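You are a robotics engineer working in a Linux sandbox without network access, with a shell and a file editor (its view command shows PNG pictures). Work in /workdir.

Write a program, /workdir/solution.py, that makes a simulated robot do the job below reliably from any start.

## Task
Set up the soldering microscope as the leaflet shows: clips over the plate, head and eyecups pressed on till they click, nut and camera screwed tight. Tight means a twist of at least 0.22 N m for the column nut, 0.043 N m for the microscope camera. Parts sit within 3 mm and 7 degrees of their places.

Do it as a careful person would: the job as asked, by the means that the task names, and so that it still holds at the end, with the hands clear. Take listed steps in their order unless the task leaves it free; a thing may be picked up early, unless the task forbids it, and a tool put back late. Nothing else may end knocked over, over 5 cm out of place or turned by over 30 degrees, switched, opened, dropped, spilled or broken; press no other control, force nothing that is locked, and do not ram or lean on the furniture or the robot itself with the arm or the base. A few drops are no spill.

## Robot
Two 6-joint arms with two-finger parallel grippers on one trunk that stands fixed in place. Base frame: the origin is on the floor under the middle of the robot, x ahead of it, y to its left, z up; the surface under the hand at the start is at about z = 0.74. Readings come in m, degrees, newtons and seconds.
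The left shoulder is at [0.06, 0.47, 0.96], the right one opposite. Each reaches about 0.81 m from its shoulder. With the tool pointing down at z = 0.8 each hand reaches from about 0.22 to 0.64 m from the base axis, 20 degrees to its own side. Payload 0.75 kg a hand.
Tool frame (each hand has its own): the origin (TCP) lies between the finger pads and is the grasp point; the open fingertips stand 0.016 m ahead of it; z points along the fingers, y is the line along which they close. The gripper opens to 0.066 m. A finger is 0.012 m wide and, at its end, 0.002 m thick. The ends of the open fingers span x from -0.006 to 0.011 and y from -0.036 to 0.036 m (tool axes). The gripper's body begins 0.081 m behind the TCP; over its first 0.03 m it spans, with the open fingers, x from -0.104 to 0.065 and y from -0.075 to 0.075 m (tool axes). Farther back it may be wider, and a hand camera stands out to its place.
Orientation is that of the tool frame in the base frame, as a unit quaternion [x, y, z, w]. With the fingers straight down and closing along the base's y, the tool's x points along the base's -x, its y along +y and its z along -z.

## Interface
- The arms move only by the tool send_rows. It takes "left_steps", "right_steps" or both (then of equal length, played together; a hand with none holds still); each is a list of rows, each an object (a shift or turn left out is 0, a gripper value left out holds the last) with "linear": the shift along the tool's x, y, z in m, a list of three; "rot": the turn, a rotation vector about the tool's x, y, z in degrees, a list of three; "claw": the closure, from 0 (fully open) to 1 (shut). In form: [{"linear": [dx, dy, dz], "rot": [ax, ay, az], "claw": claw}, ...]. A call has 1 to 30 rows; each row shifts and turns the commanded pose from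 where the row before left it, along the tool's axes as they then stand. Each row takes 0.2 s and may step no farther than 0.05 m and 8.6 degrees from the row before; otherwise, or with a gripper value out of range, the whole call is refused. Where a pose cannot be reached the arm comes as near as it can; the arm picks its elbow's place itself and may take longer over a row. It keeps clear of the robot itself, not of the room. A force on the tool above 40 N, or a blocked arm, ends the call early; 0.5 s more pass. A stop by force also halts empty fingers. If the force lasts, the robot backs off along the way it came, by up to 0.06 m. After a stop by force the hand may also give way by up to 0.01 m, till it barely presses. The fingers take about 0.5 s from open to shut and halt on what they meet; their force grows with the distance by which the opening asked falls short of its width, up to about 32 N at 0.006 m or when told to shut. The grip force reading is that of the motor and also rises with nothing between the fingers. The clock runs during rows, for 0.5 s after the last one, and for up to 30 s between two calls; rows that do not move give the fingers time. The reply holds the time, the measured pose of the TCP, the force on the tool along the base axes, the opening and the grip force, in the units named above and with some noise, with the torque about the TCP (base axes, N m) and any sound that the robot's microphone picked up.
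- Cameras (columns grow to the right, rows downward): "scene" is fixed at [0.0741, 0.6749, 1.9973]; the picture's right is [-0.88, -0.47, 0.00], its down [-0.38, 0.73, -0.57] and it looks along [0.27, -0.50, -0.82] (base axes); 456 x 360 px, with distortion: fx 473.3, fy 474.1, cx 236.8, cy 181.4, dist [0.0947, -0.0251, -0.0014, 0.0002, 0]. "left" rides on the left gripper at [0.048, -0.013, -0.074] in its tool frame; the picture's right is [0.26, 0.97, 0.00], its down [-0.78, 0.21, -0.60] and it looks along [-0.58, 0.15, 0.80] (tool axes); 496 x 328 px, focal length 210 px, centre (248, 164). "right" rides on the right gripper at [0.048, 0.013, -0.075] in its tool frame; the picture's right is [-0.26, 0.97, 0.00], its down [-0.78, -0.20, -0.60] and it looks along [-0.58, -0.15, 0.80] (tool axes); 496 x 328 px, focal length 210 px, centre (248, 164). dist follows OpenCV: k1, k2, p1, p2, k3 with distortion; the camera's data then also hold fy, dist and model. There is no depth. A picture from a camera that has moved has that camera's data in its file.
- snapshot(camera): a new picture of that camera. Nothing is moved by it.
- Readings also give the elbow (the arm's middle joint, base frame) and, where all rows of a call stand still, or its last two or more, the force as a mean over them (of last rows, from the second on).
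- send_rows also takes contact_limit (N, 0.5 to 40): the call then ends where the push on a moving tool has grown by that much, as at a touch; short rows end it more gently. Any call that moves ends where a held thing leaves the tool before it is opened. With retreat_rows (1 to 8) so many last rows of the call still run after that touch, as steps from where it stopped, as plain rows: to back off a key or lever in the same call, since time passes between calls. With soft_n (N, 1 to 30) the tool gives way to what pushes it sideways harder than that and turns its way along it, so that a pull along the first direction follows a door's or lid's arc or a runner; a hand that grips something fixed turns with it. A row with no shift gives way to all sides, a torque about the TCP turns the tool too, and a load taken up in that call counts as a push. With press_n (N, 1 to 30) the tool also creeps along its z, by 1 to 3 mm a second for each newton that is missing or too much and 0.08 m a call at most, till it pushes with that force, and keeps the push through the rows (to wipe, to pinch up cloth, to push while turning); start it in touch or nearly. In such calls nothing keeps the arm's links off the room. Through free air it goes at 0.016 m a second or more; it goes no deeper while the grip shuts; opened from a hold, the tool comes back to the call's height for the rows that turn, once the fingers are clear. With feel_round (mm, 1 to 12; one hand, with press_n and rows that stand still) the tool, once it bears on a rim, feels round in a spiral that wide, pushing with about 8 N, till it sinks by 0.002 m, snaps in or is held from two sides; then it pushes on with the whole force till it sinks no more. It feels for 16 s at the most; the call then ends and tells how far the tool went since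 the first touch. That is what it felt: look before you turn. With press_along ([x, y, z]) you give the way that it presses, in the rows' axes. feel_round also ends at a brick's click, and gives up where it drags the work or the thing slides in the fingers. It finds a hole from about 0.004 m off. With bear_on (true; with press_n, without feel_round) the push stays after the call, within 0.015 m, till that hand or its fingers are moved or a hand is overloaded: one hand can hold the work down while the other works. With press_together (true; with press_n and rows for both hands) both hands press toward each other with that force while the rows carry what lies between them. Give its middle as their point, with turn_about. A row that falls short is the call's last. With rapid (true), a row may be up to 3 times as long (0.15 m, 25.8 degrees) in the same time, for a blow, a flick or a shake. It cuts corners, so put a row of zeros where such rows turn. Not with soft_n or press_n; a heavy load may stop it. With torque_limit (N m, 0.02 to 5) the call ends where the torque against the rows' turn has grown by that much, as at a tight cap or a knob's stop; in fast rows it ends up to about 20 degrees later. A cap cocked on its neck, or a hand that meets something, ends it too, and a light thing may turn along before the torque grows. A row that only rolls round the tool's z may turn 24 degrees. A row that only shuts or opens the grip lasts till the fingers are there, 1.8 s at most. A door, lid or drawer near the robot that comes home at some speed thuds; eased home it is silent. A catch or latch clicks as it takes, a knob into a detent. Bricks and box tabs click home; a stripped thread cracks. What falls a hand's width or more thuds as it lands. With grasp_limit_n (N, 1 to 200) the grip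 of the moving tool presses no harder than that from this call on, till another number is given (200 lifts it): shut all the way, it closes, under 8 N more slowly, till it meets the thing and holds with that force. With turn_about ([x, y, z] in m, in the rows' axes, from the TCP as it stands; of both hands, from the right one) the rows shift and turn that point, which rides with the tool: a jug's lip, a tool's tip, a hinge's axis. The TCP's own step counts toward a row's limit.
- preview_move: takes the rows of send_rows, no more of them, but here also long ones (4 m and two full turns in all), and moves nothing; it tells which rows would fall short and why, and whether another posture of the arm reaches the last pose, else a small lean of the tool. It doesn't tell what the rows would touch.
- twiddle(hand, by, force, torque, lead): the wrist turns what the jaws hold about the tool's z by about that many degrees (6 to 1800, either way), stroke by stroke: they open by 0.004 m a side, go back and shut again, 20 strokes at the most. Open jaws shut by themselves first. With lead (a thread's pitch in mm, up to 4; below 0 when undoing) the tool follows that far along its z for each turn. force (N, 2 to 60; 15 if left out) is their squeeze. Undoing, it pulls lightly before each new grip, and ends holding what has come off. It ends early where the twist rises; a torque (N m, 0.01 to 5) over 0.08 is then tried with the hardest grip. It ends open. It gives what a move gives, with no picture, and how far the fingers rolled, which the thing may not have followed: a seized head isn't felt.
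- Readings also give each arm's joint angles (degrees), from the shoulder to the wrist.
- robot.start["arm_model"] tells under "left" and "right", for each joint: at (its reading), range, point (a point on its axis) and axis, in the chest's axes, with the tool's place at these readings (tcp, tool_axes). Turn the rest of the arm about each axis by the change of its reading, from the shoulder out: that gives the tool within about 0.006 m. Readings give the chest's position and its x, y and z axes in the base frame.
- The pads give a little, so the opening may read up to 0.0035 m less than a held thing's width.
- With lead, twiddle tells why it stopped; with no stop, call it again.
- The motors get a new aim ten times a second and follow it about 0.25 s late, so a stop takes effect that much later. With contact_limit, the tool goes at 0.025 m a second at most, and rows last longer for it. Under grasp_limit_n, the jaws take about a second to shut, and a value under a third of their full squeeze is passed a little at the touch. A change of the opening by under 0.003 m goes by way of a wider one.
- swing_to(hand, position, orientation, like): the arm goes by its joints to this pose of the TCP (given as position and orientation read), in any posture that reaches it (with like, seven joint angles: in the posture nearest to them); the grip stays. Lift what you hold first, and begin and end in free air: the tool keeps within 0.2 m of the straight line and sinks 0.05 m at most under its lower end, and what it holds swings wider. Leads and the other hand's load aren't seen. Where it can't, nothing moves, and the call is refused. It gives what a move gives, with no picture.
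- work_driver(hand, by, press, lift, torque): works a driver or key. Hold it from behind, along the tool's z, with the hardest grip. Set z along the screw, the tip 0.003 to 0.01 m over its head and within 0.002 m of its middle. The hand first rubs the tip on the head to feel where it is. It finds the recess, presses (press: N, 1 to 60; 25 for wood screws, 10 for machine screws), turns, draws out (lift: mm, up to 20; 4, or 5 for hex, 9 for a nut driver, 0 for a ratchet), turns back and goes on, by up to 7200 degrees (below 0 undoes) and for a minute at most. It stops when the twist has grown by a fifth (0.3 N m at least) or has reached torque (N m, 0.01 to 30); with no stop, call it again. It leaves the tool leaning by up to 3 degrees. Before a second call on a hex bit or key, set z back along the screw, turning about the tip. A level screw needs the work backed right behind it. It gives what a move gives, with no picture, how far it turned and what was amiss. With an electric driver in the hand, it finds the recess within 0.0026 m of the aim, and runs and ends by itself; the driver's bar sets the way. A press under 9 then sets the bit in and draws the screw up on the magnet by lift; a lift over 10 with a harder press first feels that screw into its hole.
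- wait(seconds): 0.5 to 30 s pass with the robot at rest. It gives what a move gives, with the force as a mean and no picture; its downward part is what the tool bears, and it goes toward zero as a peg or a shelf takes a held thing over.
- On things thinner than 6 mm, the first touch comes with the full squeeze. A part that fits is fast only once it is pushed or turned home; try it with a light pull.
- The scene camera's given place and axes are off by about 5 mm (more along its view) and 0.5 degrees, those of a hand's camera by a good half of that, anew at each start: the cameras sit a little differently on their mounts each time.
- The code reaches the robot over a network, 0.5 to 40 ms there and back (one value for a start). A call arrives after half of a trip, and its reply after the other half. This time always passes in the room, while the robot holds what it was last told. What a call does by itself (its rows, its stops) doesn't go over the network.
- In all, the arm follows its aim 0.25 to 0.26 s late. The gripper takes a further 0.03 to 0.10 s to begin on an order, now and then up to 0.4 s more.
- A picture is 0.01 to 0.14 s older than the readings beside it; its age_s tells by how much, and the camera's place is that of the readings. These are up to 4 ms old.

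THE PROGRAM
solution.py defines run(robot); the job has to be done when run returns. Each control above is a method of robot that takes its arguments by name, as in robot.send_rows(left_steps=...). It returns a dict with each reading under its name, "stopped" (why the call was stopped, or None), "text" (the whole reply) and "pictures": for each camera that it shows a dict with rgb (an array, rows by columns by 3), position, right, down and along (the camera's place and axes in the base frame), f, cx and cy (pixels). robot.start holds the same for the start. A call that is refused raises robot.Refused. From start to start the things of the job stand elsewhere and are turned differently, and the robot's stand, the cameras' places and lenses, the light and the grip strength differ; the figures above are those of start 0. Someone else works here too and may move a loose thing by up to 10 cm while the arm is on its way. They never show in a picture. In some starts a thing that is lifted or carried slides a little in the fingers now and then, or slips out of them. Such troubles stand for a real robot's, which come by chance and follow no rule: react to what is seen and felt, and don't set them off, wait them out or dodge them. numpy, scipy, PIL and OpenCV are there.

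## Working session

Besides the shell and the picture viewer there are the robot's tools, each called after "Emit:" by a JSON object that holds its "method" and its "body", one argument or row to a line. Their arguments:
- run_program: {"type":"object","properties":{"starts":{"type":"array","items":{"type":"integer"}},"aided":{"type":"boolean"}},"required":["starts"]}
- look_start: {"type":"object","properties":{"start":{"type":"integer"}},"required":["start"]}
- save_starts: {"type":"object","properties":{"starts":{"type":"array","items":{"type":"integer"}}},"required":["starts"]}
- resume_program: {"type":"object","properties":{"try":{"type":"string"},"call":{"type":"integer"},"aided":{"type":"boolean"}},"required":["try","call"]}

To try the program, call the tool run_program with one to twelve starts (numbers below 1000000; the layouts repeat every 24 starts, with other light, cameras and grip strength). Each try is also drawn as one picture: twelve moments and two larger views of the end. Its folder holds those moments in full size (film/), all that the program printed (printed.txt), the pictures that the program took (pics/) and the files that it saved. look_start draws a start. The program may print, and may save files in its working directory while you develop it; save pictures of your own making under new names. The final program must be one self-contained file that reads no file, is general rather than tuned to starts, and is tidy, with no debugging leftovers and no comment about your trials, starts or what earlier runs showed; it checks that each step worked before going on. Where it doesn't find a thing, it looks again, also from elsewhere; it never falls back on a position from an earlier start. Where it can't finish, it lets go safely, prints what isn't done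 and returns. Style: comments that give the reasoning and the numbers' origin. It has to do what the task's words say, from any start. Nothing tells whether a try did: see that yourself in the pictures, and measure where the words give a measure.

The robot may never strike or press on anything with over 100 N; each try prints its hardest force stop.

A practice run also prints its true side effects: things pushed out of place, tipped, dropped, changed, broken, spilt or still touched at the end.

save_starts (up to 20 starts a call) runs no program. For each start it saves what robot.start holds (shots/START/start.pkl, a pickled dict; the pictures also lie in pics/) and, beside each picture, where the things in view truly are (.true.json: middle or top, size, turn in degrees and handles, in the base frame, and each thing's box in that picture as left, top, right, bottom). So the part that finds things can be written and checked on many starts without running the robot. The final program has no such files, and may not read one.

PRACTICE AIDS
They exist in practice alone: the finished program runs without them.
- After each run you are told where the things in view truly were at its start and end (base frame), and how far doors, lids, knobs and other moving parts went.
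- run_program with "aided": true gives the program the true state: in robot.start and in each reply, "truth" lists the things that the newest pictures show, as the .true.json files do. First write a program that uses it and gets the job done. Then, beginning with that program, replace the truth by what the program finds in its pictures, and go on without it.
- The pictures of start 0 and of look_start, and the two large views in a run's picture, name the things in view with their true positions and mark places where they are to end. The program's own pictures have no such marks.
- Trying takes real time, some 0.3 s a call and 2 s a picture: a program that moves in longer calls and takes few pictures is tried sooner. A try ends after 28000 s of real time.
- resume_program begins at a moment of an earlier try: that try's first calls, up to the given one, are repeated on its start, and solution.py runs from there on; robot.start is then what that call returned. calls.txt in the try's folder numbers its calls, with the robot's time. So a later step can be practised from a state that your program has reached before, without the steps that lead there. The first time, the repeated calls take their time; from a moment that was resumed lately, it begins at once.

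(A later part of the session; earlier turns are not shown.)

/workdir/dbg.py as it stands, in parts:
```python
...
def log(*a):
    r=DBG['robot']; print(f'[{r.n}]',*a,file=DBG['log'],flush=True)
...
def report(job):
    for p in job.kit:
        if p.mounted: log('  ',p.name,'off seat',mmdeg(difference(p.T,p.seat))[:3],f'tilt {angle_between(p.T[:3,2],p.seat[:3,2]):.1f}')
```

```bash
cd /workdir; cat > lg.sh <<'EOF'
#!/bin/bash
# lg.sh RUN FROM [TO]
awk -v a=$2 -v b=${3:-99999} '{n=substr($1,2)+0} /^\[/{p=(n>=a&&n<=b)} p' runs/$1/log.txt | grep -v "off seat" | sed -e 's/look local \[[^]]*\]/look/' -e 's/  */ /g' -e 's/\[ /[/g' -e 's/ \]/]/g' | grep -v "${X:- line\|mass}" | cut -c1-${W:-200}
EOF
grep "CHECKPOINT\|PLAN" runs/047_start8/log.txt | cut -c1-100; X=' line\|mass\|grip' ./lg.sh 047_start8 385 560
```

```text
[89] CHECKPOINT survey real 423s cpu 141s
[89] PLAN stage plate left cost 2.3 lean 0 final True 1s
[102] PLAN stage plate left cost 2.9 lean -10 final True 1s
[126] CHECKPOINT stage plate real 493s cpu 148s
[126] PLAN stage clip left cost 4.7 lean 50 final False 5s
[151] PLAN stage clip left cost 0.1 lean 0 final True 1s
[176] CHECKPOINT stage clip real 569s cpu 160s
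[176] PLAN stage clip left cost 4.1 lean -90 final False 6s
[203] PLAN stage clip left cost 8.6 lean -50 final False 5s
[216] PLAN stage clip left cost 5.4 lean -50 final False 8s
[244] PLAN stage clip left cost 0.1 lean 0 final True 1s
[269] CHECKPOINT stage clip real 759s cpu 189s
[269] PLAN long spacer left cost 0.5 lean 10 final False 2s
[295] PLAN long spacer left cost 2.2 lean 30 final True 0s
[322] CHECKPOINT long spacer real 845s cpu 197s
[322] PLAN focus arm left cost 0.0 lean 0 final True 0s
[347] CHECKPOINT focus arm real 881s cpu 200s
[347] PLAN red collar left cost 6.9 lean -40 final True 0s
[374] CHECKPOINT red collar real 942s cpu 205s
[374] PLAN column nut left cost 0.5 lean -10 final True 1s
[386] look stand [0.3 0.3 0.1] 0.00 | held 0.67/147 d[-1.4 0.2 -0.6 0.4 -0.5 0.] truth-me [-0.5 -0.8 1.8] tilt 0/2
[389] look stand [0.2 0.1 0.2] 0.76 | held 0.78/148 d[0.1 0.1 -0.1 0.2 -0.3 0.] truth-me [0.2 -0.4 0.8] tilt 1/0
[391] look stand [0.1 -0.2 0.1] 0.79 | held 0.73/148 d[-0.1 0. 0.1 -0. -0.1 -0.] truth-me [-0.7 -0.2 1.3] tilt 1/0
[393] touch() h 23.5 -> 9.1 off [0.3 -0.9 -0.2 -0.1 0.2] F [1.3 -1.5 3.5]
[393] enter() h 23.5 -> 9.1 off [0.3 -0.9 -0.2 -0.1 0.2] F [1.3 -1.5 3.5]
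[395] look stand [-0. -0.4 -0.1] 0.77 | held 0.66/142 d[0. -0.1 -0.1 0.2 -1. 0.] truth-me [-0.7 0.1 1.3] tilt 0/1
[395] lower() h 9.1 -> 6.6 off [0.7 0.2 -1.3 -0.2 -0.] F [3.5 -3.6 9.5]
[399] look stand [0.1 -0.2 0.] 0.76 | column nut 0.88/118 d[0.1 -0.1 0.4 -0.8 -0.9 -0.4] truth-me [-0.7 0.1 0.9] tilt 0/2
[399] settle column nut [0.7 7. 2.3 0.]
[403] look stand [0.4 -0.1 0.] 0.53 | column nut 0.69/129 d[0.8 0.3 -0.7 -0.1 -0.1 0.6] truth-me [-0.9 -0.1 0.6] tilt 0/0
[405] look stand [0.3 0. 0.1] 0.51 | column nut 0.73/151 d[0.8 0.3 -0.1 -0.1 0.2 0.7] truth-me [-1.2 -0.2 0.7] tilt 0/0
[416] STROKE left lean 0 360->160 push 0 h 7.1 [36.7 36.7 36.7 36.4 36.4 36.4 36.4 36.4] [-4. 3. 6. 1. 6. 2. 10. 3.] [105.0]
[417] look stand [0.3 -0. 0.] 0.63 | column nut 0.73/158 d[0.2 0.1 0.1 -0.1 -0.6 -0.5] truth-me [-0.4 -0.2 -0.4] tilt 0/1
[427] STROKE left lean 0 360->160 push 0 h 7.2 [36.1 36.1 36.1 36.1 36.1 35.8 35.8 35.8] [1. 6. 5. 4. 9. 3. 1. 1.] [-94.0]
[428] look stand [0.3 -0.1 -0.] 0.65 | column nut 0.68/157 d[0.3 0.1 -0.5 0. -0.4 1.2] truth-me [-0.6 -0.1 0.2] tilt 0/0
[438] STROKE left lean 0 360->160 push 0 h 6.7 [36.9 36.9 36.9 36.9 36.9 36.9 36.9 36.9] [-4. 5. 1. 5. 2. 7. 2. -1.] [65.0]
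[439] look stand [0.3 -0.1 -0.] 0.65 | column nut 0.66/155 d[0.2 0.1 -0.8 -0.3 -0.7 1.4] truth-me [-0.5 -0. -0.1] tilt 0/1
[450] STROKE left lean 0 360->160 push 0 h 5.9 [34.8 34.6 34.6 34.6 34.6 34.5 34.5 34.5] [-3. 4. 4. 5. 9. 5. 6. 9.] [-134.0]
[451] look stand [0.2 -0.1 -0.] 0.59 | column nut 0.61/157 d[0.4 0.3 -0.7 0.1 -0.6 1.9] truth-me [-0.6 -1.1 -0.3] tilt 0/1
[462] STROKE left lean 0 360->160 push 0 h 5.2 [37.3 37.3 37.3 37.3 37.3 37.3 37.3 37.3] [1. 3. 8. 6. -3. 2. 5. 7.] [26.0]
[463] look stand [0.3 -0.2 -0.1] 0.63 | column nut 0.64/152 d[0.2 0.3 -0.8 0.1 -0.7 -0.5] truth-me [-0.4 -1.1 0.5] tilt 0/1
[474] STROKE left lean 0 360->160 push 0 h 4.4 [34.3 34.3 34.3 34.3 34.4 34.4 34.4 34.4] [-1. 7. 5. 5. 3. 7. 4. -1.] [-176.0]
[475] look stand [0.3 -0.3 -0.1] 0.63 | column nut 0.64/157 d[0.3 0.4 -0.5 -0.1 -0.8 0.7] truth-me [-0.5 -1.1 0.] tilt 0/1
[485] STROKE left lean 0 360->160 push 0 h 3.8 [37. 37. 37. 37. 37. 37. 37. 37.] [-1. 1. 7. 1. 4. 5. 8. 5.] [-17.0]
[486] look stand [0.3 -0.3 -0.1] 0.63 | column nut 0.61/153 d[0.6 0.4 -0.4 -0.1 -0.8 -2.8] truth-me [-0.7 -1.1 -0.6] tilt 0/1
[496] STROKE left lean 0 360->160 push 0 h 3.4 [35.2 35.1 35.1 34.9 34.9 34.8 34.8 34.8] [-2. 1. 3. 9. 1. 6. 4. 8.] [139.0]
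[497] look stand [0.3 -0.3 -0.1] 0.63 | column nut 0.60/154 d[0.5 0.4 -0.7 0. -0.9 -0.6] truth-me [-0.6 -1. -0.9] tilt 0/1
[508] STROKE left lean 0 360->160 push 0 h 2.7 [37.1 37.1 37.1 37.1 37.1 37.1 37.1 37.1] [-2. 5. 4. 3. 0. 5. 5. 5.] [-61.0]
[509] look stand [0.4 -0.3 -0.1] 0.64 | column nut 0.54/153 d[0.5 0.4 -0.8 0.3 -0.2 -1.9] truth-me [0.1 -1. -0.1] tilt 0/0
[519] STROKE left lean 0 360->160 push 0 h 2.0 [35.4 35.4 34.9 34.9 34.8 34.8 34.6 34.4] [-4. 2. 4. 2. 11. 3. 4. 9.] [93.0]
[520] look stand [0.4 -0.4 -0.1] 0.65 | column nut 0.60/153 d[0.4 0.4 -0.6 0.3 -0.9 -1.2] truth-me [0.3 -0.8 -0.5] tilt 0/1
[530] STROKE left lean 0 360->160 push 0 h 1.4 [37.1 37.1 37.1 37.1 37.1 37.1 37.1 37.1] [0. 7. 8. 9. 4. 6. 7. 12.] [-108.0]
[531] look stand [0.7 -0.5 -0.1] 0.65 | column nut 0.55/153 d[0.4 0.6 -1.2 0.5 -0.4 -1.2] truth-me [0.3 -1. -0.3] tilt 0/1
[541] STROKE left lean 0 360->160 push 0 h 0.2 [35. 35.1 37.3 35.8 34.4 34.4 28.4 22.4] [-1. 52. 25. 62. 16. 18. 34. 37.] [-155.0]
[542] look stand [0.9 -0.5 -0.1] 0.13 | column nut 0.15/160 d[0.7 3.8 -1.7 -0.1 -0.2 -2.4] truth-me [17.6 -1.2 1.3] tilt 0/0
[544] PRINT Trying again: the fingers missed the column nut.
[551] look stand [0.9 -0.5 -0.1] 0.02 | column nut 0.06/132 d[0.5 -0.2 0.1 0.1 0.1 1.7] truth-me [44.6 60.9 1.2] tilt 0/0
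[553] look stand [0.9 -0.5 -0.1] 0.08 | column nut 0.06/153 d[1.3 -0.8 0.3 0.1 0.2 1.] truth-me [43.8 61.5 0.9] tilt 0/0
[556] PRINT Trying again: the fingers missed the column nut.
```

```bash
cd /workdir; for s in 7 2 16; do echo == $s; grep -n "STROKE" runs/047_start$s/log.txt | grep -B3 -A1 -n "h 0\.[0-9] \|h -" | head -0; grep "STROKE" runs/047_start$s/log.txt | grep "push 0" | tail -4 | sed 's/  */ /g' | cut -c1-170; done; grep "STROKE" runs/047_start7/log.txt | grep -v "push 0" | sed 's/  */ /g'| cut -c1-170; X='mass' W=170 ./lg.sh 047_start8 530 546
```

```text
== 7
[562] STROKE left lean 30 15->-105 push 0 h 1.3 [36.4 36.1 36.1 36.3 36.3] [ 2. 6. 0. 8. 13.] [17.0]
[570] STROKE left lean 30 15->-105 push 0 h 1.1 [37.2 37.2 37.5 37.1 37.1] [-5. 11. 2. 8. 12.] [-104.0]
[578] STROKE left lean 30 15->-105 push 0 h 0.2 [35.7 34.3 34.3 36.4 34.7] [ 8. 11. 32. 56. 24.] [-171.0]
[586] STROKE left lean 30 15->-105 push 0 h -0.1 [37.1 34.6 35.4 36.3 34.3] [ 0. 27. 31. 41. 19.] [-173.0]
== 2
[734] STROKE left lean 30 10->-110 push 0 h 1.1 [36.7 36.8 36.5 35.8 35.2] [11. 18. 0. 10. 13.] [143.0]
[742] STROKE left lean 30 10->-110 push 0 h 0.4 [37. 37. 37. 37.3 34.6] [13. 10. 9. 22. 11.] [49.0]
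[751] STROKE left lean 30 10->-110 push 0 h 0.1 [37. 34.7 36.6 34.5 36.4] [ 4. 16. 40. 17. 36.] [22.0]
[760] STROKE left lean 30 10->-110 push 0 h 0.1 [36.1 36.5 33.8 32.8 24.3] [ 6. 40. 44. 18. 4.] [14.0]
== 16
[627] STROKE right lean 0 205->5 push 0 h 1.4 [37. 37. 36.6 36.6 36.6 36.6 36.6 36.6] [-3. 1. 8. 5. 6. 8. 6. 5.] [101.0]
[638] STROKE right lean 0 205->5 push 0 h 0.5 [36.2 36.2 36.2 36.2 36.2 36.2 36.2 36.2] [8. 7. 3. 3. 2. 8. 4. 5.] [-99.0]
[649] STROKE right lean 0 205->5 push 0 h 0.0 [36.3 36.3 36.2 36.2 36.2 36. 36. 36.1] [-4. 1. 8. 0. 8. 5. 9. 8.] [65.0]
[660] STROKE right lean 0 205->5 push 0 h -0.6 [37.2 37.2 37.2 35.4 34.2 33.1 29.5 30.6] [ 2. 9. 23. 9. 51. 58. 20. 1.] [-16.0]
[929] STROKE left lean 20 268->210 push 4 h 2.0 [39.7 40. 40. ] [-3. 5. 13.] [139.0, 91.0]
[936] STROKE left lean 20 301->210 push 5 h 1.6 [39.6 39.6 39.6 39.6] [6. 4. 5. 6.] [139.0, 0.0]
[942] STROKE left lean 20 300->210 push 6 h 1.6 [39.9 39.9 39.6 40. ] [1. 2. 2. 9.] [138.0, -90.0]
[950] STROKE left lean 20 301->210 push 7 h 1.3 [39.6 39.6 39.6 39.6] [-5. 9. 8. 9.] [138.0, 179.0]
[956] STROKE left lean 20 300->210 push 8 h 1.3 [39.8 39.9 39.9 39.9] [ 0. 4. 4. 12.] [138.0, 89.0]
[964] STROKE left lean 20 300->210 push 9 h 0.9 [39.5 39.5 39.5 39.5] [5. 7. 6. 9.] [138.0, -1.0]
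[970] STROKE left lean 20 300->210 push 10 h 0.9 [39.7 39.4 39.4 39.4] [3. 4. 6. 6.] [137.0, -91.0]
[977] STROKE left lean 20 300->210 push 11 h 0.2 [39.2 39.2 39.2 39.5] [6. 5. 2. 9.] [137.0, 178.0]
[984] STROKE left lean 20 300->210 push 12 h 0.2 [39.4 39.4 39.5 39.5] [-2. 5. 3. 11.] [137.0, 88.0]
[991] STROKE left lean 20 300->210 push 13 h -0.2 [39.6 39.2 39.2 39.5] [-2. 1. 9. 8.] [136.0, -2.0]
[998] STROKE left lean 20 300->210 push 14 h -0.2 [39.5 39.5 39.4 39.8] [ 9. 3. 5. 13.] [137.0, -92.0]
[1005] STROKE left lean 20 299->210 push 14 h -0.6 [39.1 39.6 39.5 39.2] [ 5. 9. 5. 11.] [136.0, 177.0]
[1011] STROKE left lean 20 300->210 push 14 h -0.6 [39.4 39.4 39.4 39.4] [ 1. 12. 19. 24.] [80.0, 89.0]
[1018] STROKE left lean 20 301->210 push 14 h -1.0 [39.6 39.4 39.5 39.8] [ 2. 17. 23. 22.] [-9.0, -1.0]
[530] grip 49.4 -> 48.9 0.0 [0.2 -0.2 -0.1 -0.3 -0.2 -0.]
[530] STROKE left lean 0 360->160 push 0 h 1.4 [37.1 37.1 37.1 37.1 37.1 37.1 37.1 37.1] [0. 7. 8. 9. 4. 6. 7. 12.] [-108.0]
[531] look stand [0.7 -0.5 -0.1] 0.65 | column nut 0.55/153 d[0.4 0.6 -1.2 0.5 -0.4 -1.2] truth-me [0.3 -1. -0.3] tilt 0/1
[533] grip 0.0 -> 35.0 16.1 [0.8 0.9 0.1 -0. 0. 0.2]
[541] grip 49.4 -> 49.0 0.0 [0.2 -1. 0.6 -0.3 -0.3 0.1]
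[541] STROKE left lean 0 360->160 push 0 h 0.2 [35. 35.1 37.3 35.8 34.4 34.4 28.4 22.4] [-1. 52. 25. 62. 16. 18. 34. 37.] [-155.0]
[542] look stand [0.9 -0.5 -0.1] 0.13 | column nut 0.15/160 d[0.7 3.8 -1.7 -0.1 -0.2 -2.4] truth-me [17.6 -1.2 1.3] tilt 0/0
[544] grip 0.0 -> 0.6 0.1 [1. -0.6 -0.3 -0.2 -0.2 0.1]
[544] PRINT Trying again: the fingers missed the column nut.
[545] grip 53.4 -> 52.8 0.0 [0.5 -1.1 0.2 -0.2 -0.2 -0.]
[546] line 12 miss [-0.1 -0.2 -2.1 0. -0. -0.1] F [0.7 -1. -5.]
```

```bash
cd /workdir; X='mass\|line' W=170 ./lg.sh 047_start16 403 470 | grep -v "touch()"; grep -n "^\[" runs/047_start16/log.txt | awk -F'[][]' '$2>640 && $2<668' | grep "look\|STROKE" | sed -e 's/look local \[[^]]*\]/look/' -e 's/  */ /g' | cut -c1-170
```

```text
[403] look stand [0.4 0.5 -0.3] 0.49 | held 0.73/129 d[0. -0. 0.1 0.1 0.2 -0.1] truth-me [-0.8 -5.2 2.1] tilt 2/1
[406] stir(3.0, 0.002) h 11.6 -> 11.8 off [-0.2 -2.4 -1.3 -0.7 0.7] F [9. 3.5 3.2]
[408] look stand [0.5 0.6 -0.4] 0.50 | held 0.74/129 d[-0.1 -0.1 0.1 0.1 -0. -0.2] truth-me [-0.9 -5.8 2.5] tilt 1/1
[411] stir(3.5, 0.0025) h 11.7 -> 11.9 off [0. -3.1 -1.2 -0.6 0.7] F [6.1 2.2 3.5]
[413] look stand [0.4 0.7 -0.5] 0.43 | held 0.71/131 d[-0.1 -0. 0.1 -0.1 -0.1 0.1] truth-me [-1.6 -5.8 2.9] tilt 1/0
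[416] stir(4.0, 0.003) h 11.3 -> 11.8 off [-0.7 -3.8 -1.4 -1.1 1.] F [7.6 3.6 5.5]
[418] look stand [0.4 0.7 -0.6] 0.42 | held 0.74/131 d[-0. -0. 0. -0. -0.3 0.] truth-me [-1. -5.2 2.7] tilt 1/0
[421] stir(4.5, 0.0035) h 11.3 -> 11.5 off [-0.6 -3.8 -1.6 -1. 1.3] F [6.6 3.7 5.7]
[423] look stand [0.6 0.8 -0.6] 0.41 | held 0.74/131 d[0. -0. -0. 0.1 0.1 -0.1] truth-me [-1.1 -5.9 2.5] tilt 2/0
[426] stir(5.0, 0.004) h 11.3 -> 11.7 off [0.8 -4.1 -1.9 -1.4 1.] F [7.9 4.5 5.6]
[428] look stand [0.5 0.9 -0.7] 0.45 | held 0.74/131 d[-0. -0. 0.1 0.1 -0. -0.] truth-me [-1.4 -5.9 2.5] tilt 1/0
[428] PRINT Trying again: the column nut does not go in.
[430] look stand [0.4 0.9 -0.7] 0.43 | held 0.75/131 d[0. 0. -0. -0.2 -0.2 0.2] truth-me [-1.5 -5.9 2.7] tilt 1/0
[433] look stand [0.5 1.1 -0.7] 0.41 | held 0.82/131 d[0.1 -0.2 0.1 0.1 -0.1 -0.1] truth-me [-5.9 -0.4 2.7] tilt 2/0
[435] look stand [0.4 1.2 -0.8] 0.19 | held 0.82/129 d[-0. -0. 0. 0. 0. -0.] truth-me [-5.9 -1. 2.4] tilt 2/0
[438] stir(3.0, 0.002) h 11.4 -> 11.1 off [0. -0. 0.6 0.5 -0.7] F [-4.8 -4.8 3.5]
[440] look stand [0.4 1.2 -0.9] 0.18 | held 0.82/129 d[-0. -0. 0. -0. -0.1 0.] truth-me [-5.9 -0.8 2.6] tilt 2/0
[443] stir(3.5, 0.0025) h 11.2 -> 11.4 off [0.4 0.1 0.7 0.4 -0.7] F [-5.7 -5.8 4.1]
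[445] look stand [0.4 1.4 -0.9] 0.22 | held 0.81/129 d[0. -0. 0. -0.1 -0.1 0.1] truth-me [-6.1 -0.9 2.5] tilt 2/0
[448] stir(4.0, 0.003) h 11.0 -> 11.2 off [-0. 0.3 0.5 0.5 -0.4] F [-4.8 -6.3 5.6]
[450] look stand [0.4 1.5 -1.] 0.16 | held 0.82/129 d[0. -0. -0. 0. 0. -0.] truth-me [-6. -0.2 2.5] tilt 2/0
[453] stir(4.5, 0.0035) h 11.3 -> 11.1 off [-1.3 -0.4 0.6 0.6 -0.6] F [-5.2 -4. 7.9]
[455] look stand [0.4 1.7 -1.] 0.18 | held 0.82/129 d[0. -0. -0. 0. -0. -0.] truth-me [-6.2 -0.6 2.9] tilt 2/0
[458] stir(5.0, 0.004) h 11.7 -> 11.8 off [-2.9 -0.5 0.6 0.8 -0.6] F [5.3 3.5 3.1]
[460] look stand [0.4 1.7 -1.1] 0.20 | held 0.81/130 d[-0. 0. 0. 0. 0. -0.] truth-me [-6.3 -0.5 2.4] tilt 2/0
[460] PRINT Trying again: the column nut does not go in.
[462] look stand [0.5 1.8 -1.1] 0.21 | held 0.83/129 d[0. -0. -0. -0. -0. -0.] truth-me [-6.6 -0.6 2.7] tilt 2/0
[465] look stand [0.3 1.5 -1.1] 0.65 | held 0.73/130 d[-0.1 -0. 0.2 0. -0.1 0.] truth-me [-6.5 0.5 3.2] tilt 2/0
[467] look stand [0.3 1.3 -1.] 0.68 | held 0.81/130 d[0.1 0.1 -0.1 0.1 -0. -0.] truth-me [-6.5 0.2 2.7] tilt 2/0
[469] enter() h 12.0 -> -2.3 off [-0.7 -0. -0.1 0.2 -0.1] F [-1.7 -7.6 4.1]
495:[649] STROKE right lean 0 205->5 push 0 h 0.0 [36.3 36.3 36.2 36.2 36.2 36. 36. 36.1] [-4. 1. 8. 0. 8. 5. 9. 8.] [65.0]
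496:[650] look stand [ 0.9 0.8 -0.6] 0.53 | column nut 0.64/186 d[-0. -0.1 -0.6 -0. 0.1 3.6] truth-me [0.1 0.8 1.4] tilt 0/0
499:[660] STROKE right lean 0 205->5 push 0 h -0.6 [37.2 37.2 37.2 35.4 34.2 33.1 29.5 30.6] [ 2. 9. 23. 9. 51. 58. 20. 1.] [-16.0]
500:[661] look stand [ 1. 0.7 -0.6] 0.22 | column nut 0.19/163 d[-0.6 -0.3 -1.2 0.3 0.6 -0.2] truth-me [12.6 -1.9 1.6] tilt 0/1
```

```bash
cd /workdir && ls && wc -l src/* && cat lg.sh go.sh res.sh build.sh x3.py
```

```text
__pycache__
an.py
ba0.py
ba1.py
ba2.py
ba_state0.pkl
ba_state1.pkl
ba_state2.pkl
ba_state3.pkl
build.sh
cams.pkl
chk_kin.py
crop.py
crops.py
dbg.py
dbg_common.py
dims.json
e.py
e1.py
e2.py
e3.py
e4.py
e5.py
e6.py
ed.py
geo.py
go.sh
lg.sh
lib.py
lib0.py
lib1.py
loadsv.py
off.py
old
pics
plot.py
rect.py
res.sh
runs
shapes_t.py
shots
solution.py
src
start0
sv
t1.py
t10.py
t11.py
t12.py
t13.py
t14.py
t15.py
t16.py
t17.py
t18.py
t19.py
t2.py
t20.py
t21.py
t22.py
t23.py
t24.py
t25.py
t3.py
t4.py
t5.py
t6.py
t7.py
t8.py
t9.py
tr.py
v
view.py
views.py
x1.py
x2.py
x3.py
x4.py
x5.py
   110 src/a_geom.py
    87 src/b_kin.py
   166 src/c_mesh.py
    81 src/d_shapes.py
   119 src/da_kit.py
   278 src/e_vision.py
    68 src/f_scene.py
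   376 src/g_arm.py
   147 src/h_survey.py
   275 src/i_find.py
   168 src/j_plan.py
   281 src/k_skills.py
   111 src/l_screw.py
   146 src/m_job.py
  2413 total
#!/bin/bash
# lg.sh RUN FROM [TO]
awk -v a=$2 -v b=${3:-99999} '{n=substr($1,2)+0} /^\[/{p=(n>=a&&n<=b)} p' runs/$1/log.txt | grep -v "off seat" | sed -e 's/look local \[[^]]*\]/look/' -e 's/  */ /g' -e 's/\[ /[/g' -e 's/ \]/]/g' | grep -v "${X:- line\|mass}" | cut -c1-${W:-200}
#!/bin/bash
# go.sh driver.py 'RESUME expr' 'STEPS expr'
./build.sh dbg_common.py dbg.py $1 && printf "\nRESUME=$2\nSTEPS=$3\n" >> solution.py
#!/bin/bash
# res.sh driver try call steps
./go.sh $1 "'/workdir/runs/$2/ck_$3.pkl'" "$4"
#!/bin/bash
# build.sh [extra files]: solution = src + extras
cat src/*.py > solution.py
for f in "$@"; do echo >> solution.py; cat $f >> solution.py; done
python -m py_compile solution.py && wc -l solution.py
def run(robot):
    job=begin(robot,RESUME)
    try:
        if not RESUME:
            job.survey(); say('survey',[round(float(getattr(p,'score',0)),2) for p in job.kit],len(job.scene.parts)); checkpoint(job,'survey')
        for k in STEPS:
            p=job.kit[k]
            try: job.complete(p)
            except Trouble as e:
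                say('GIVEN UP',p.name,e)
                if k not in(1,2,12,13): break
                job.leave()
            flush_images(); checkpoint(job,p.name)
        job.leave()
    except Exception: say(traceback.format_exc()[-400:])
    flush_images(); report(job); say('END',[p.name for p in job.kit if not p.done],f"real {time.time()-DBG['t0']:.0f}s cpu {time.process_time():.0f}s")
```

```bash
cd /workdir && cat src/l_screw.py src/m_job.py
```

```text
# ---------------------------------------------------------------- screwing

SLIP_LEVER = 25 * MM            # fingers slip round the nut at a twist of at least this times their force
SPIN_LEVER = 9 * MM             # the adapter spins in its port at a twist of about this times the push on it


class Screwing:
    """An arm's longest clockwise sweep about a part's axis. The arms seldom reach the top of the
    microscope with an upright hand, so the hand leans and goes round on a cone."""

    def __init__(self, arm, part):
        self.arm, self.part, self.merit, self.easiest = arm, part, 0, np.inf
        self.opening = min(2 * np.linalg.norm(part.skin[:, :2], axis=1).max() + 12 * MM, arm.WIDEST)
        angles, outward = np.arange(360, -360, -5), pose(None, 4 * MM * unit(part.T[:3, 3] - arm.chain.shoulder))
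        for grasp in part.grasps:
            if abs(grasp.lean) > 50 or grasp.rank:
                continue
            tools = self.frame @ turns(EZ, angles[:72]) @ grasp.T
            q = arm.angles(np.array([outward @ tools, tools @ at(z=-45), shift(z=-part.offset()[1]) @ tools]))
            good = arm.room(q).min(0) > 6
            good[good] = arm.gaps(q[2, good], self.opening, skip=[part, part.parent]) > 4 * MM
            good, q = np.tile(good, 2), np.tile(q[2], (2, 1))
            first = 0
            for k in range(1, len(angles)):
                if not (good[k - 1] and good[k]) or np.abs(q[k] - q[k - 1]).max() > 20 * DEG:
                    first = k
                # A square is turned by whole quarters, with 10 degrees to spare.
                length = min(angles[first] - angles[k], 200)
                length = length * (length >= 40) if part.round else max(length - 10, 0) // 90 * 90
                if length / (1 + abs(grasp.lean) / 25) > self.merit:
                    self.merit, self.grasp = length / (1 + abs(grasp.lean) / 25), grasp
                    self.first, self.last = angles[k] + length + 10 * (not part.round), angles[k] + 5 * (not part.round)

    @property
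    def frame(self):
        return pose(self.part.seat[:3, :3], self.part.T[:3, 3])

    @property
    def start(self):
        """Where the fingers take hold; on a square that is at two flats."""
        return self.first - (0 if self.part.round else (self.first - self.part.offset()[3]) % 90)

    def tool(self, angle):
        return self.frame @ turn(EZ, angle) @ self.grasp.T

    def sweep(self, start, end, push=None):
        """Goes round with open fingers, or with shut ones and a push downward."""
        angles = np.linspace(start, end, int(abs(end - start) / 8) + 2)[1:]
        path = self.arm.angles(np.array([shift(z=0 if push is None else -MM) @ self.tool(angle) for angle in angles]))
        if np.isnan(path).any():
            raise NoWay(f"the {self.arm.side} arm does not reach round the {self.part.name}")
        self.arm.play(path, -(push or 0) * self.arm.chain.jacobian(path)[:, 2], free=push is None)

    def stroke(self, newtons, push):
        """Grips and turns. Returns the fingers' opening and the twist (N m) at each 30 degrees."""
        arm, start, readings = self.arm, self.start, []
        arm.grip(0, newtons=newtons)
        if arm.opening < self.part.width - 7 * MM:
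            raise Trouble(f"the fingers missed the {self.part.name}")
        marks = np.linspace(start, self.last, int((start - self.last - 1) / 32) + 2)
        for k, end in enumerate(marks):
            if k:
                self.sweep(marks[k - 1], end, push)
            readings.append((arm.opening, arm.reply[arm.side + "_moment"][2]))
        self.part.T = self.part.T @ turn(EZ, self.last - start)
        arm.grip(self.opening)
        return np.transpose(readings)

    def wrench(self, count):
        """For the nut, the grip is the torque wrench: set to slip at twice the twist asked for.
        Slipping, the fingers climb the nut's corners, which shows in their opening."""
        openings = self.stroke(2 * self.part.tight / SLIP_LEVER, 0)[0]
        return (openings - np.minimum.accumulate(openings)).max() > 1.5 * MM

    def clutch(self, count):
        """Once the camera is home, the adapter spins along under it. A push, built up over the first strokes, makes
        that take three times the twist asked for; it shows as a rise over the twist of running down."""
        push = min(4 + count, 3 * self.part.tight / SPIN_LEVER)
        twist_read = self.stroke(1.5 * push, push)[1, 1:].mean()
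        self.easiest = min(self.easiest, twist_read)
        return count > 9 and twist_read > self.easiest + 1.5 * self.part.tight

    def work(self):
        """Turns the part until it is down and has twice in a row refused to go farther."""
        arm, part, refusals = self.arm, self.part, 0
        close_in(arm, part, lambda: self.tool(self.start), self.opening)
        # The nut has seven turns to go and the camera three; a few more are granted.
        for count in range(int((11 if part.round else 7) * 360 / (self.first - self.last))):
            refusals = refusals + 1 if (self.wrench if part.round else self.clutch)(count) else 0
            if part.round or count % 2 == 0 or refusals:
                locate(arm, part)
            if refusals == 2:
                break
            self.sweep(self.last, self.start)
            if np.linalg.norm(arm.tool()[:3, 3] - self.tool(self.start)[:3, 3]) > 2 * MM:
                arm.line(self.tool(self.start), 3 * MM)
        withdraw(arm)
        if refusals < 2 or part.offset()[1] > 2.5 * MM:
            raise Trouble(f"the {part.name} does not come tight")


def screw_home(scene, part):
    screwing = max((Screwing(arm, part) for arm in scene.arms), key=lambda one: one.merit)
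    if not screwing.merit:
        raise NoWay(f"no hand can turn the {part.name}")
    scene.use(screwing.arm)
    screwing.work()
    part.settle()
    part.done = True


# ---------------------------------------------------------------- the job

class Job:
    def __init__(self, robot):
        self.robot, self.rng = robot, np.random.default_rng(0)
        self.scene = scene = Scene(np.round(robot.start["chest position"], 2))
        scene.arms = [Arm(robot, side, scene) for side in ("left", "right")]
        self.kit = kit(scene.stand)

    def survey(self):
        scene = self.scene
        find_board(View(self.robot.start["pictures"]["scene"]), scene)
        scene.use(None)
        find_board(View(self.robot.snapshot(camera="scene")["pictures"]["scene"]), scene)
        find_parts(self.kit, first_survey(scene, self.rng), scene, self.rng, 4)

    def seek(self, part):
        """Looks for a part round the place where it was last seen, then over the whole bench."""
        scene, spots = self.scene, bench_spots(self.scene)
        near = spots[np.linalg.norm((spots - part.middle)[:, :2], axis=1) < 0.14]
        for arm in scene.arms:
            if arm.opening < arm.WIDEST - 3 * MM:
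                arm.grip(arm.WIDEST)
        for places, count, rounds in ((near, 5, 2), (spots, 16, 4)):
            if len(places):
                views = tour(scene, plan_survey(scene.arms, scene, places, [], count, (0.2, 0.32), self.rng))
                if find_parts([part], views, scene, self.rng, rounds):
                    return
        raise Trouble(f"the {part.name} is nowhere to be seen")

    def put(self, arm, site, final):
        """Takes the held part to its seat or to a rest, lets go and checks where it stays."""
        part, placing = arm.held, Placing(arm, site, final)
        placing.approach()
        if final and part.short and not part.tight:
            placing.click()
        else:
            if placing.entry > 3 * MM or final:
                placing.enter()
            placing.lower()
        withdraw(arm)
        if not final:
            locate(arm, part)
        elif is_seated(arm, part):
            part.done = not part.tight
        else:
            raise Trouble(f"the {part.name} is not in its place")

    def set_down(self, arm):
        """Frees a hand: its part goes back to where it lay, or to the nearest rest that this hold allows."""
        part = arm.held
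        sites = [Site(self.scene, part, arm.source, run=36 * MM)] + rests(self.scene, part, self.rng)
        costs = [site.rate(arm, site.T @ site.variants @ inv(arm.hold), 0).min() + 10 * np.linalg.norm(site.T[:3, 3] - part.middle)
                 for site in sites]
        self.put(arm, sites[np.argmin(costs + self.rng.random(len(sites)))], False)

    def step(self, part, shunned):
        """Does the next thing that a part needs, whatever state it is in."""
        scene = self.scene
        for arm in scene.arms:
            if arm.held is not None:
                # After a mishap the same hold gets one more try; then the part is set down and looked at afresh.
                held, arm.retried = arm.held, arm.retried + 1
                if held is part and arm.retried == 1 and arm.bound_for_seat:
                    return self.put(arm, seat_of(scene, part), True)
                self.set_down(arm)
                return lose(scene, held, "is in doubt")
        if part.mounted:
            return screw_home(scene, part)
        if part not in scene.parts:
            self.seek(part)
        self.choose_among_twins(part)
        move = next_move(scene, part, self.rng, shunned)
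        shunned.append((move.arm, move.grasp))
        move.part.T, move.arm.bound_for_seat = move.part.T @ move.taken, move.final
        take(scene.use(move.arm), move.part, move.grasp)
        self.put(move.arm, move.target, move.final)
        shunned.clear()

    def choose_among_twins(self, part):
        """Of two equal parts, the one that is much easier to bring to this seat takes it."""
        scene = self.scene
        for twin in scene.parts:
            if twin.shape is part.shape and twin is not part and not twin.mounted:
                own, other = (Move(lying_at(scene, one), Site(scene, one, part.seat, part.seat[:3, 2], part.entry + 22 * MM), scene.arms).cost
                              + Move(lying_at(scene, two), Site(scene, two, twin.seat, twin.seat[:3, 2], part.entry + 22 * MM), scene.arms).cost
                              for one, two in ((part, twin), (twin, part)))
                if other < own - 1:
                    part.T, twin.T = twin.T, part.T

    def recover(self):
        """Brings both hands into free air, and finds out whether they still hold what they did."""
        scene = self.scene
        for arm in sorted(scene.arms, key=lambda arm: arm.opening < 35 * MM):
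            if arm.held is not None:
                arm.call(self.robot.wait, seconds=1)
                try:
                    check_hold(arm, {}, 2)
                    lift_clear(arm)
                except Lost:
                    arm.grip(arm.WIDEST / 2)
            elif arm.engaged is not None:
                withdraw(arm)

    def complete(self, part):
        """Each mishap is followed by a fresh start from what is seen, up to a dozen steps for a part."""
        shunned, trouble = [], None
        for _ in range(12):
            try:
                if trouble:
                    self.recover()
                trouble = None
                self.step(part, shunned)
            except Trouble as mishap:
                trouble = mishap
                print(f"Trying again: {trouble}.")
            if part.done:
                return
        raise trouble or Trouble(f"the {part.name} cannot be brought to its place")

    def leave(self):
        """Lets go of everything where it can stay, and takes the hands clear."""
        for _ in range(4):
            try:
                self.recover()
                for arm in self.scene.arms:
                    if arm.held is not None:
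                        self.set_down(arm)
                return self.scene.use(None)
            except Trouble as trouble:
                print(f"While leaving: {trouble}.")


def run(robot):
    job = Job(robot)
    try:
        job.survey()
        for part in job.kit:
            job.complete(part)
    except Trouble as trouble:
        print(f"Giving up: {trouble}.")
    job.leave()
    left = [part.name for part in job.kit if not part.done]
    print("Not done: " + ", ".join(left) + "." if left else "The microscope is set up.")
```

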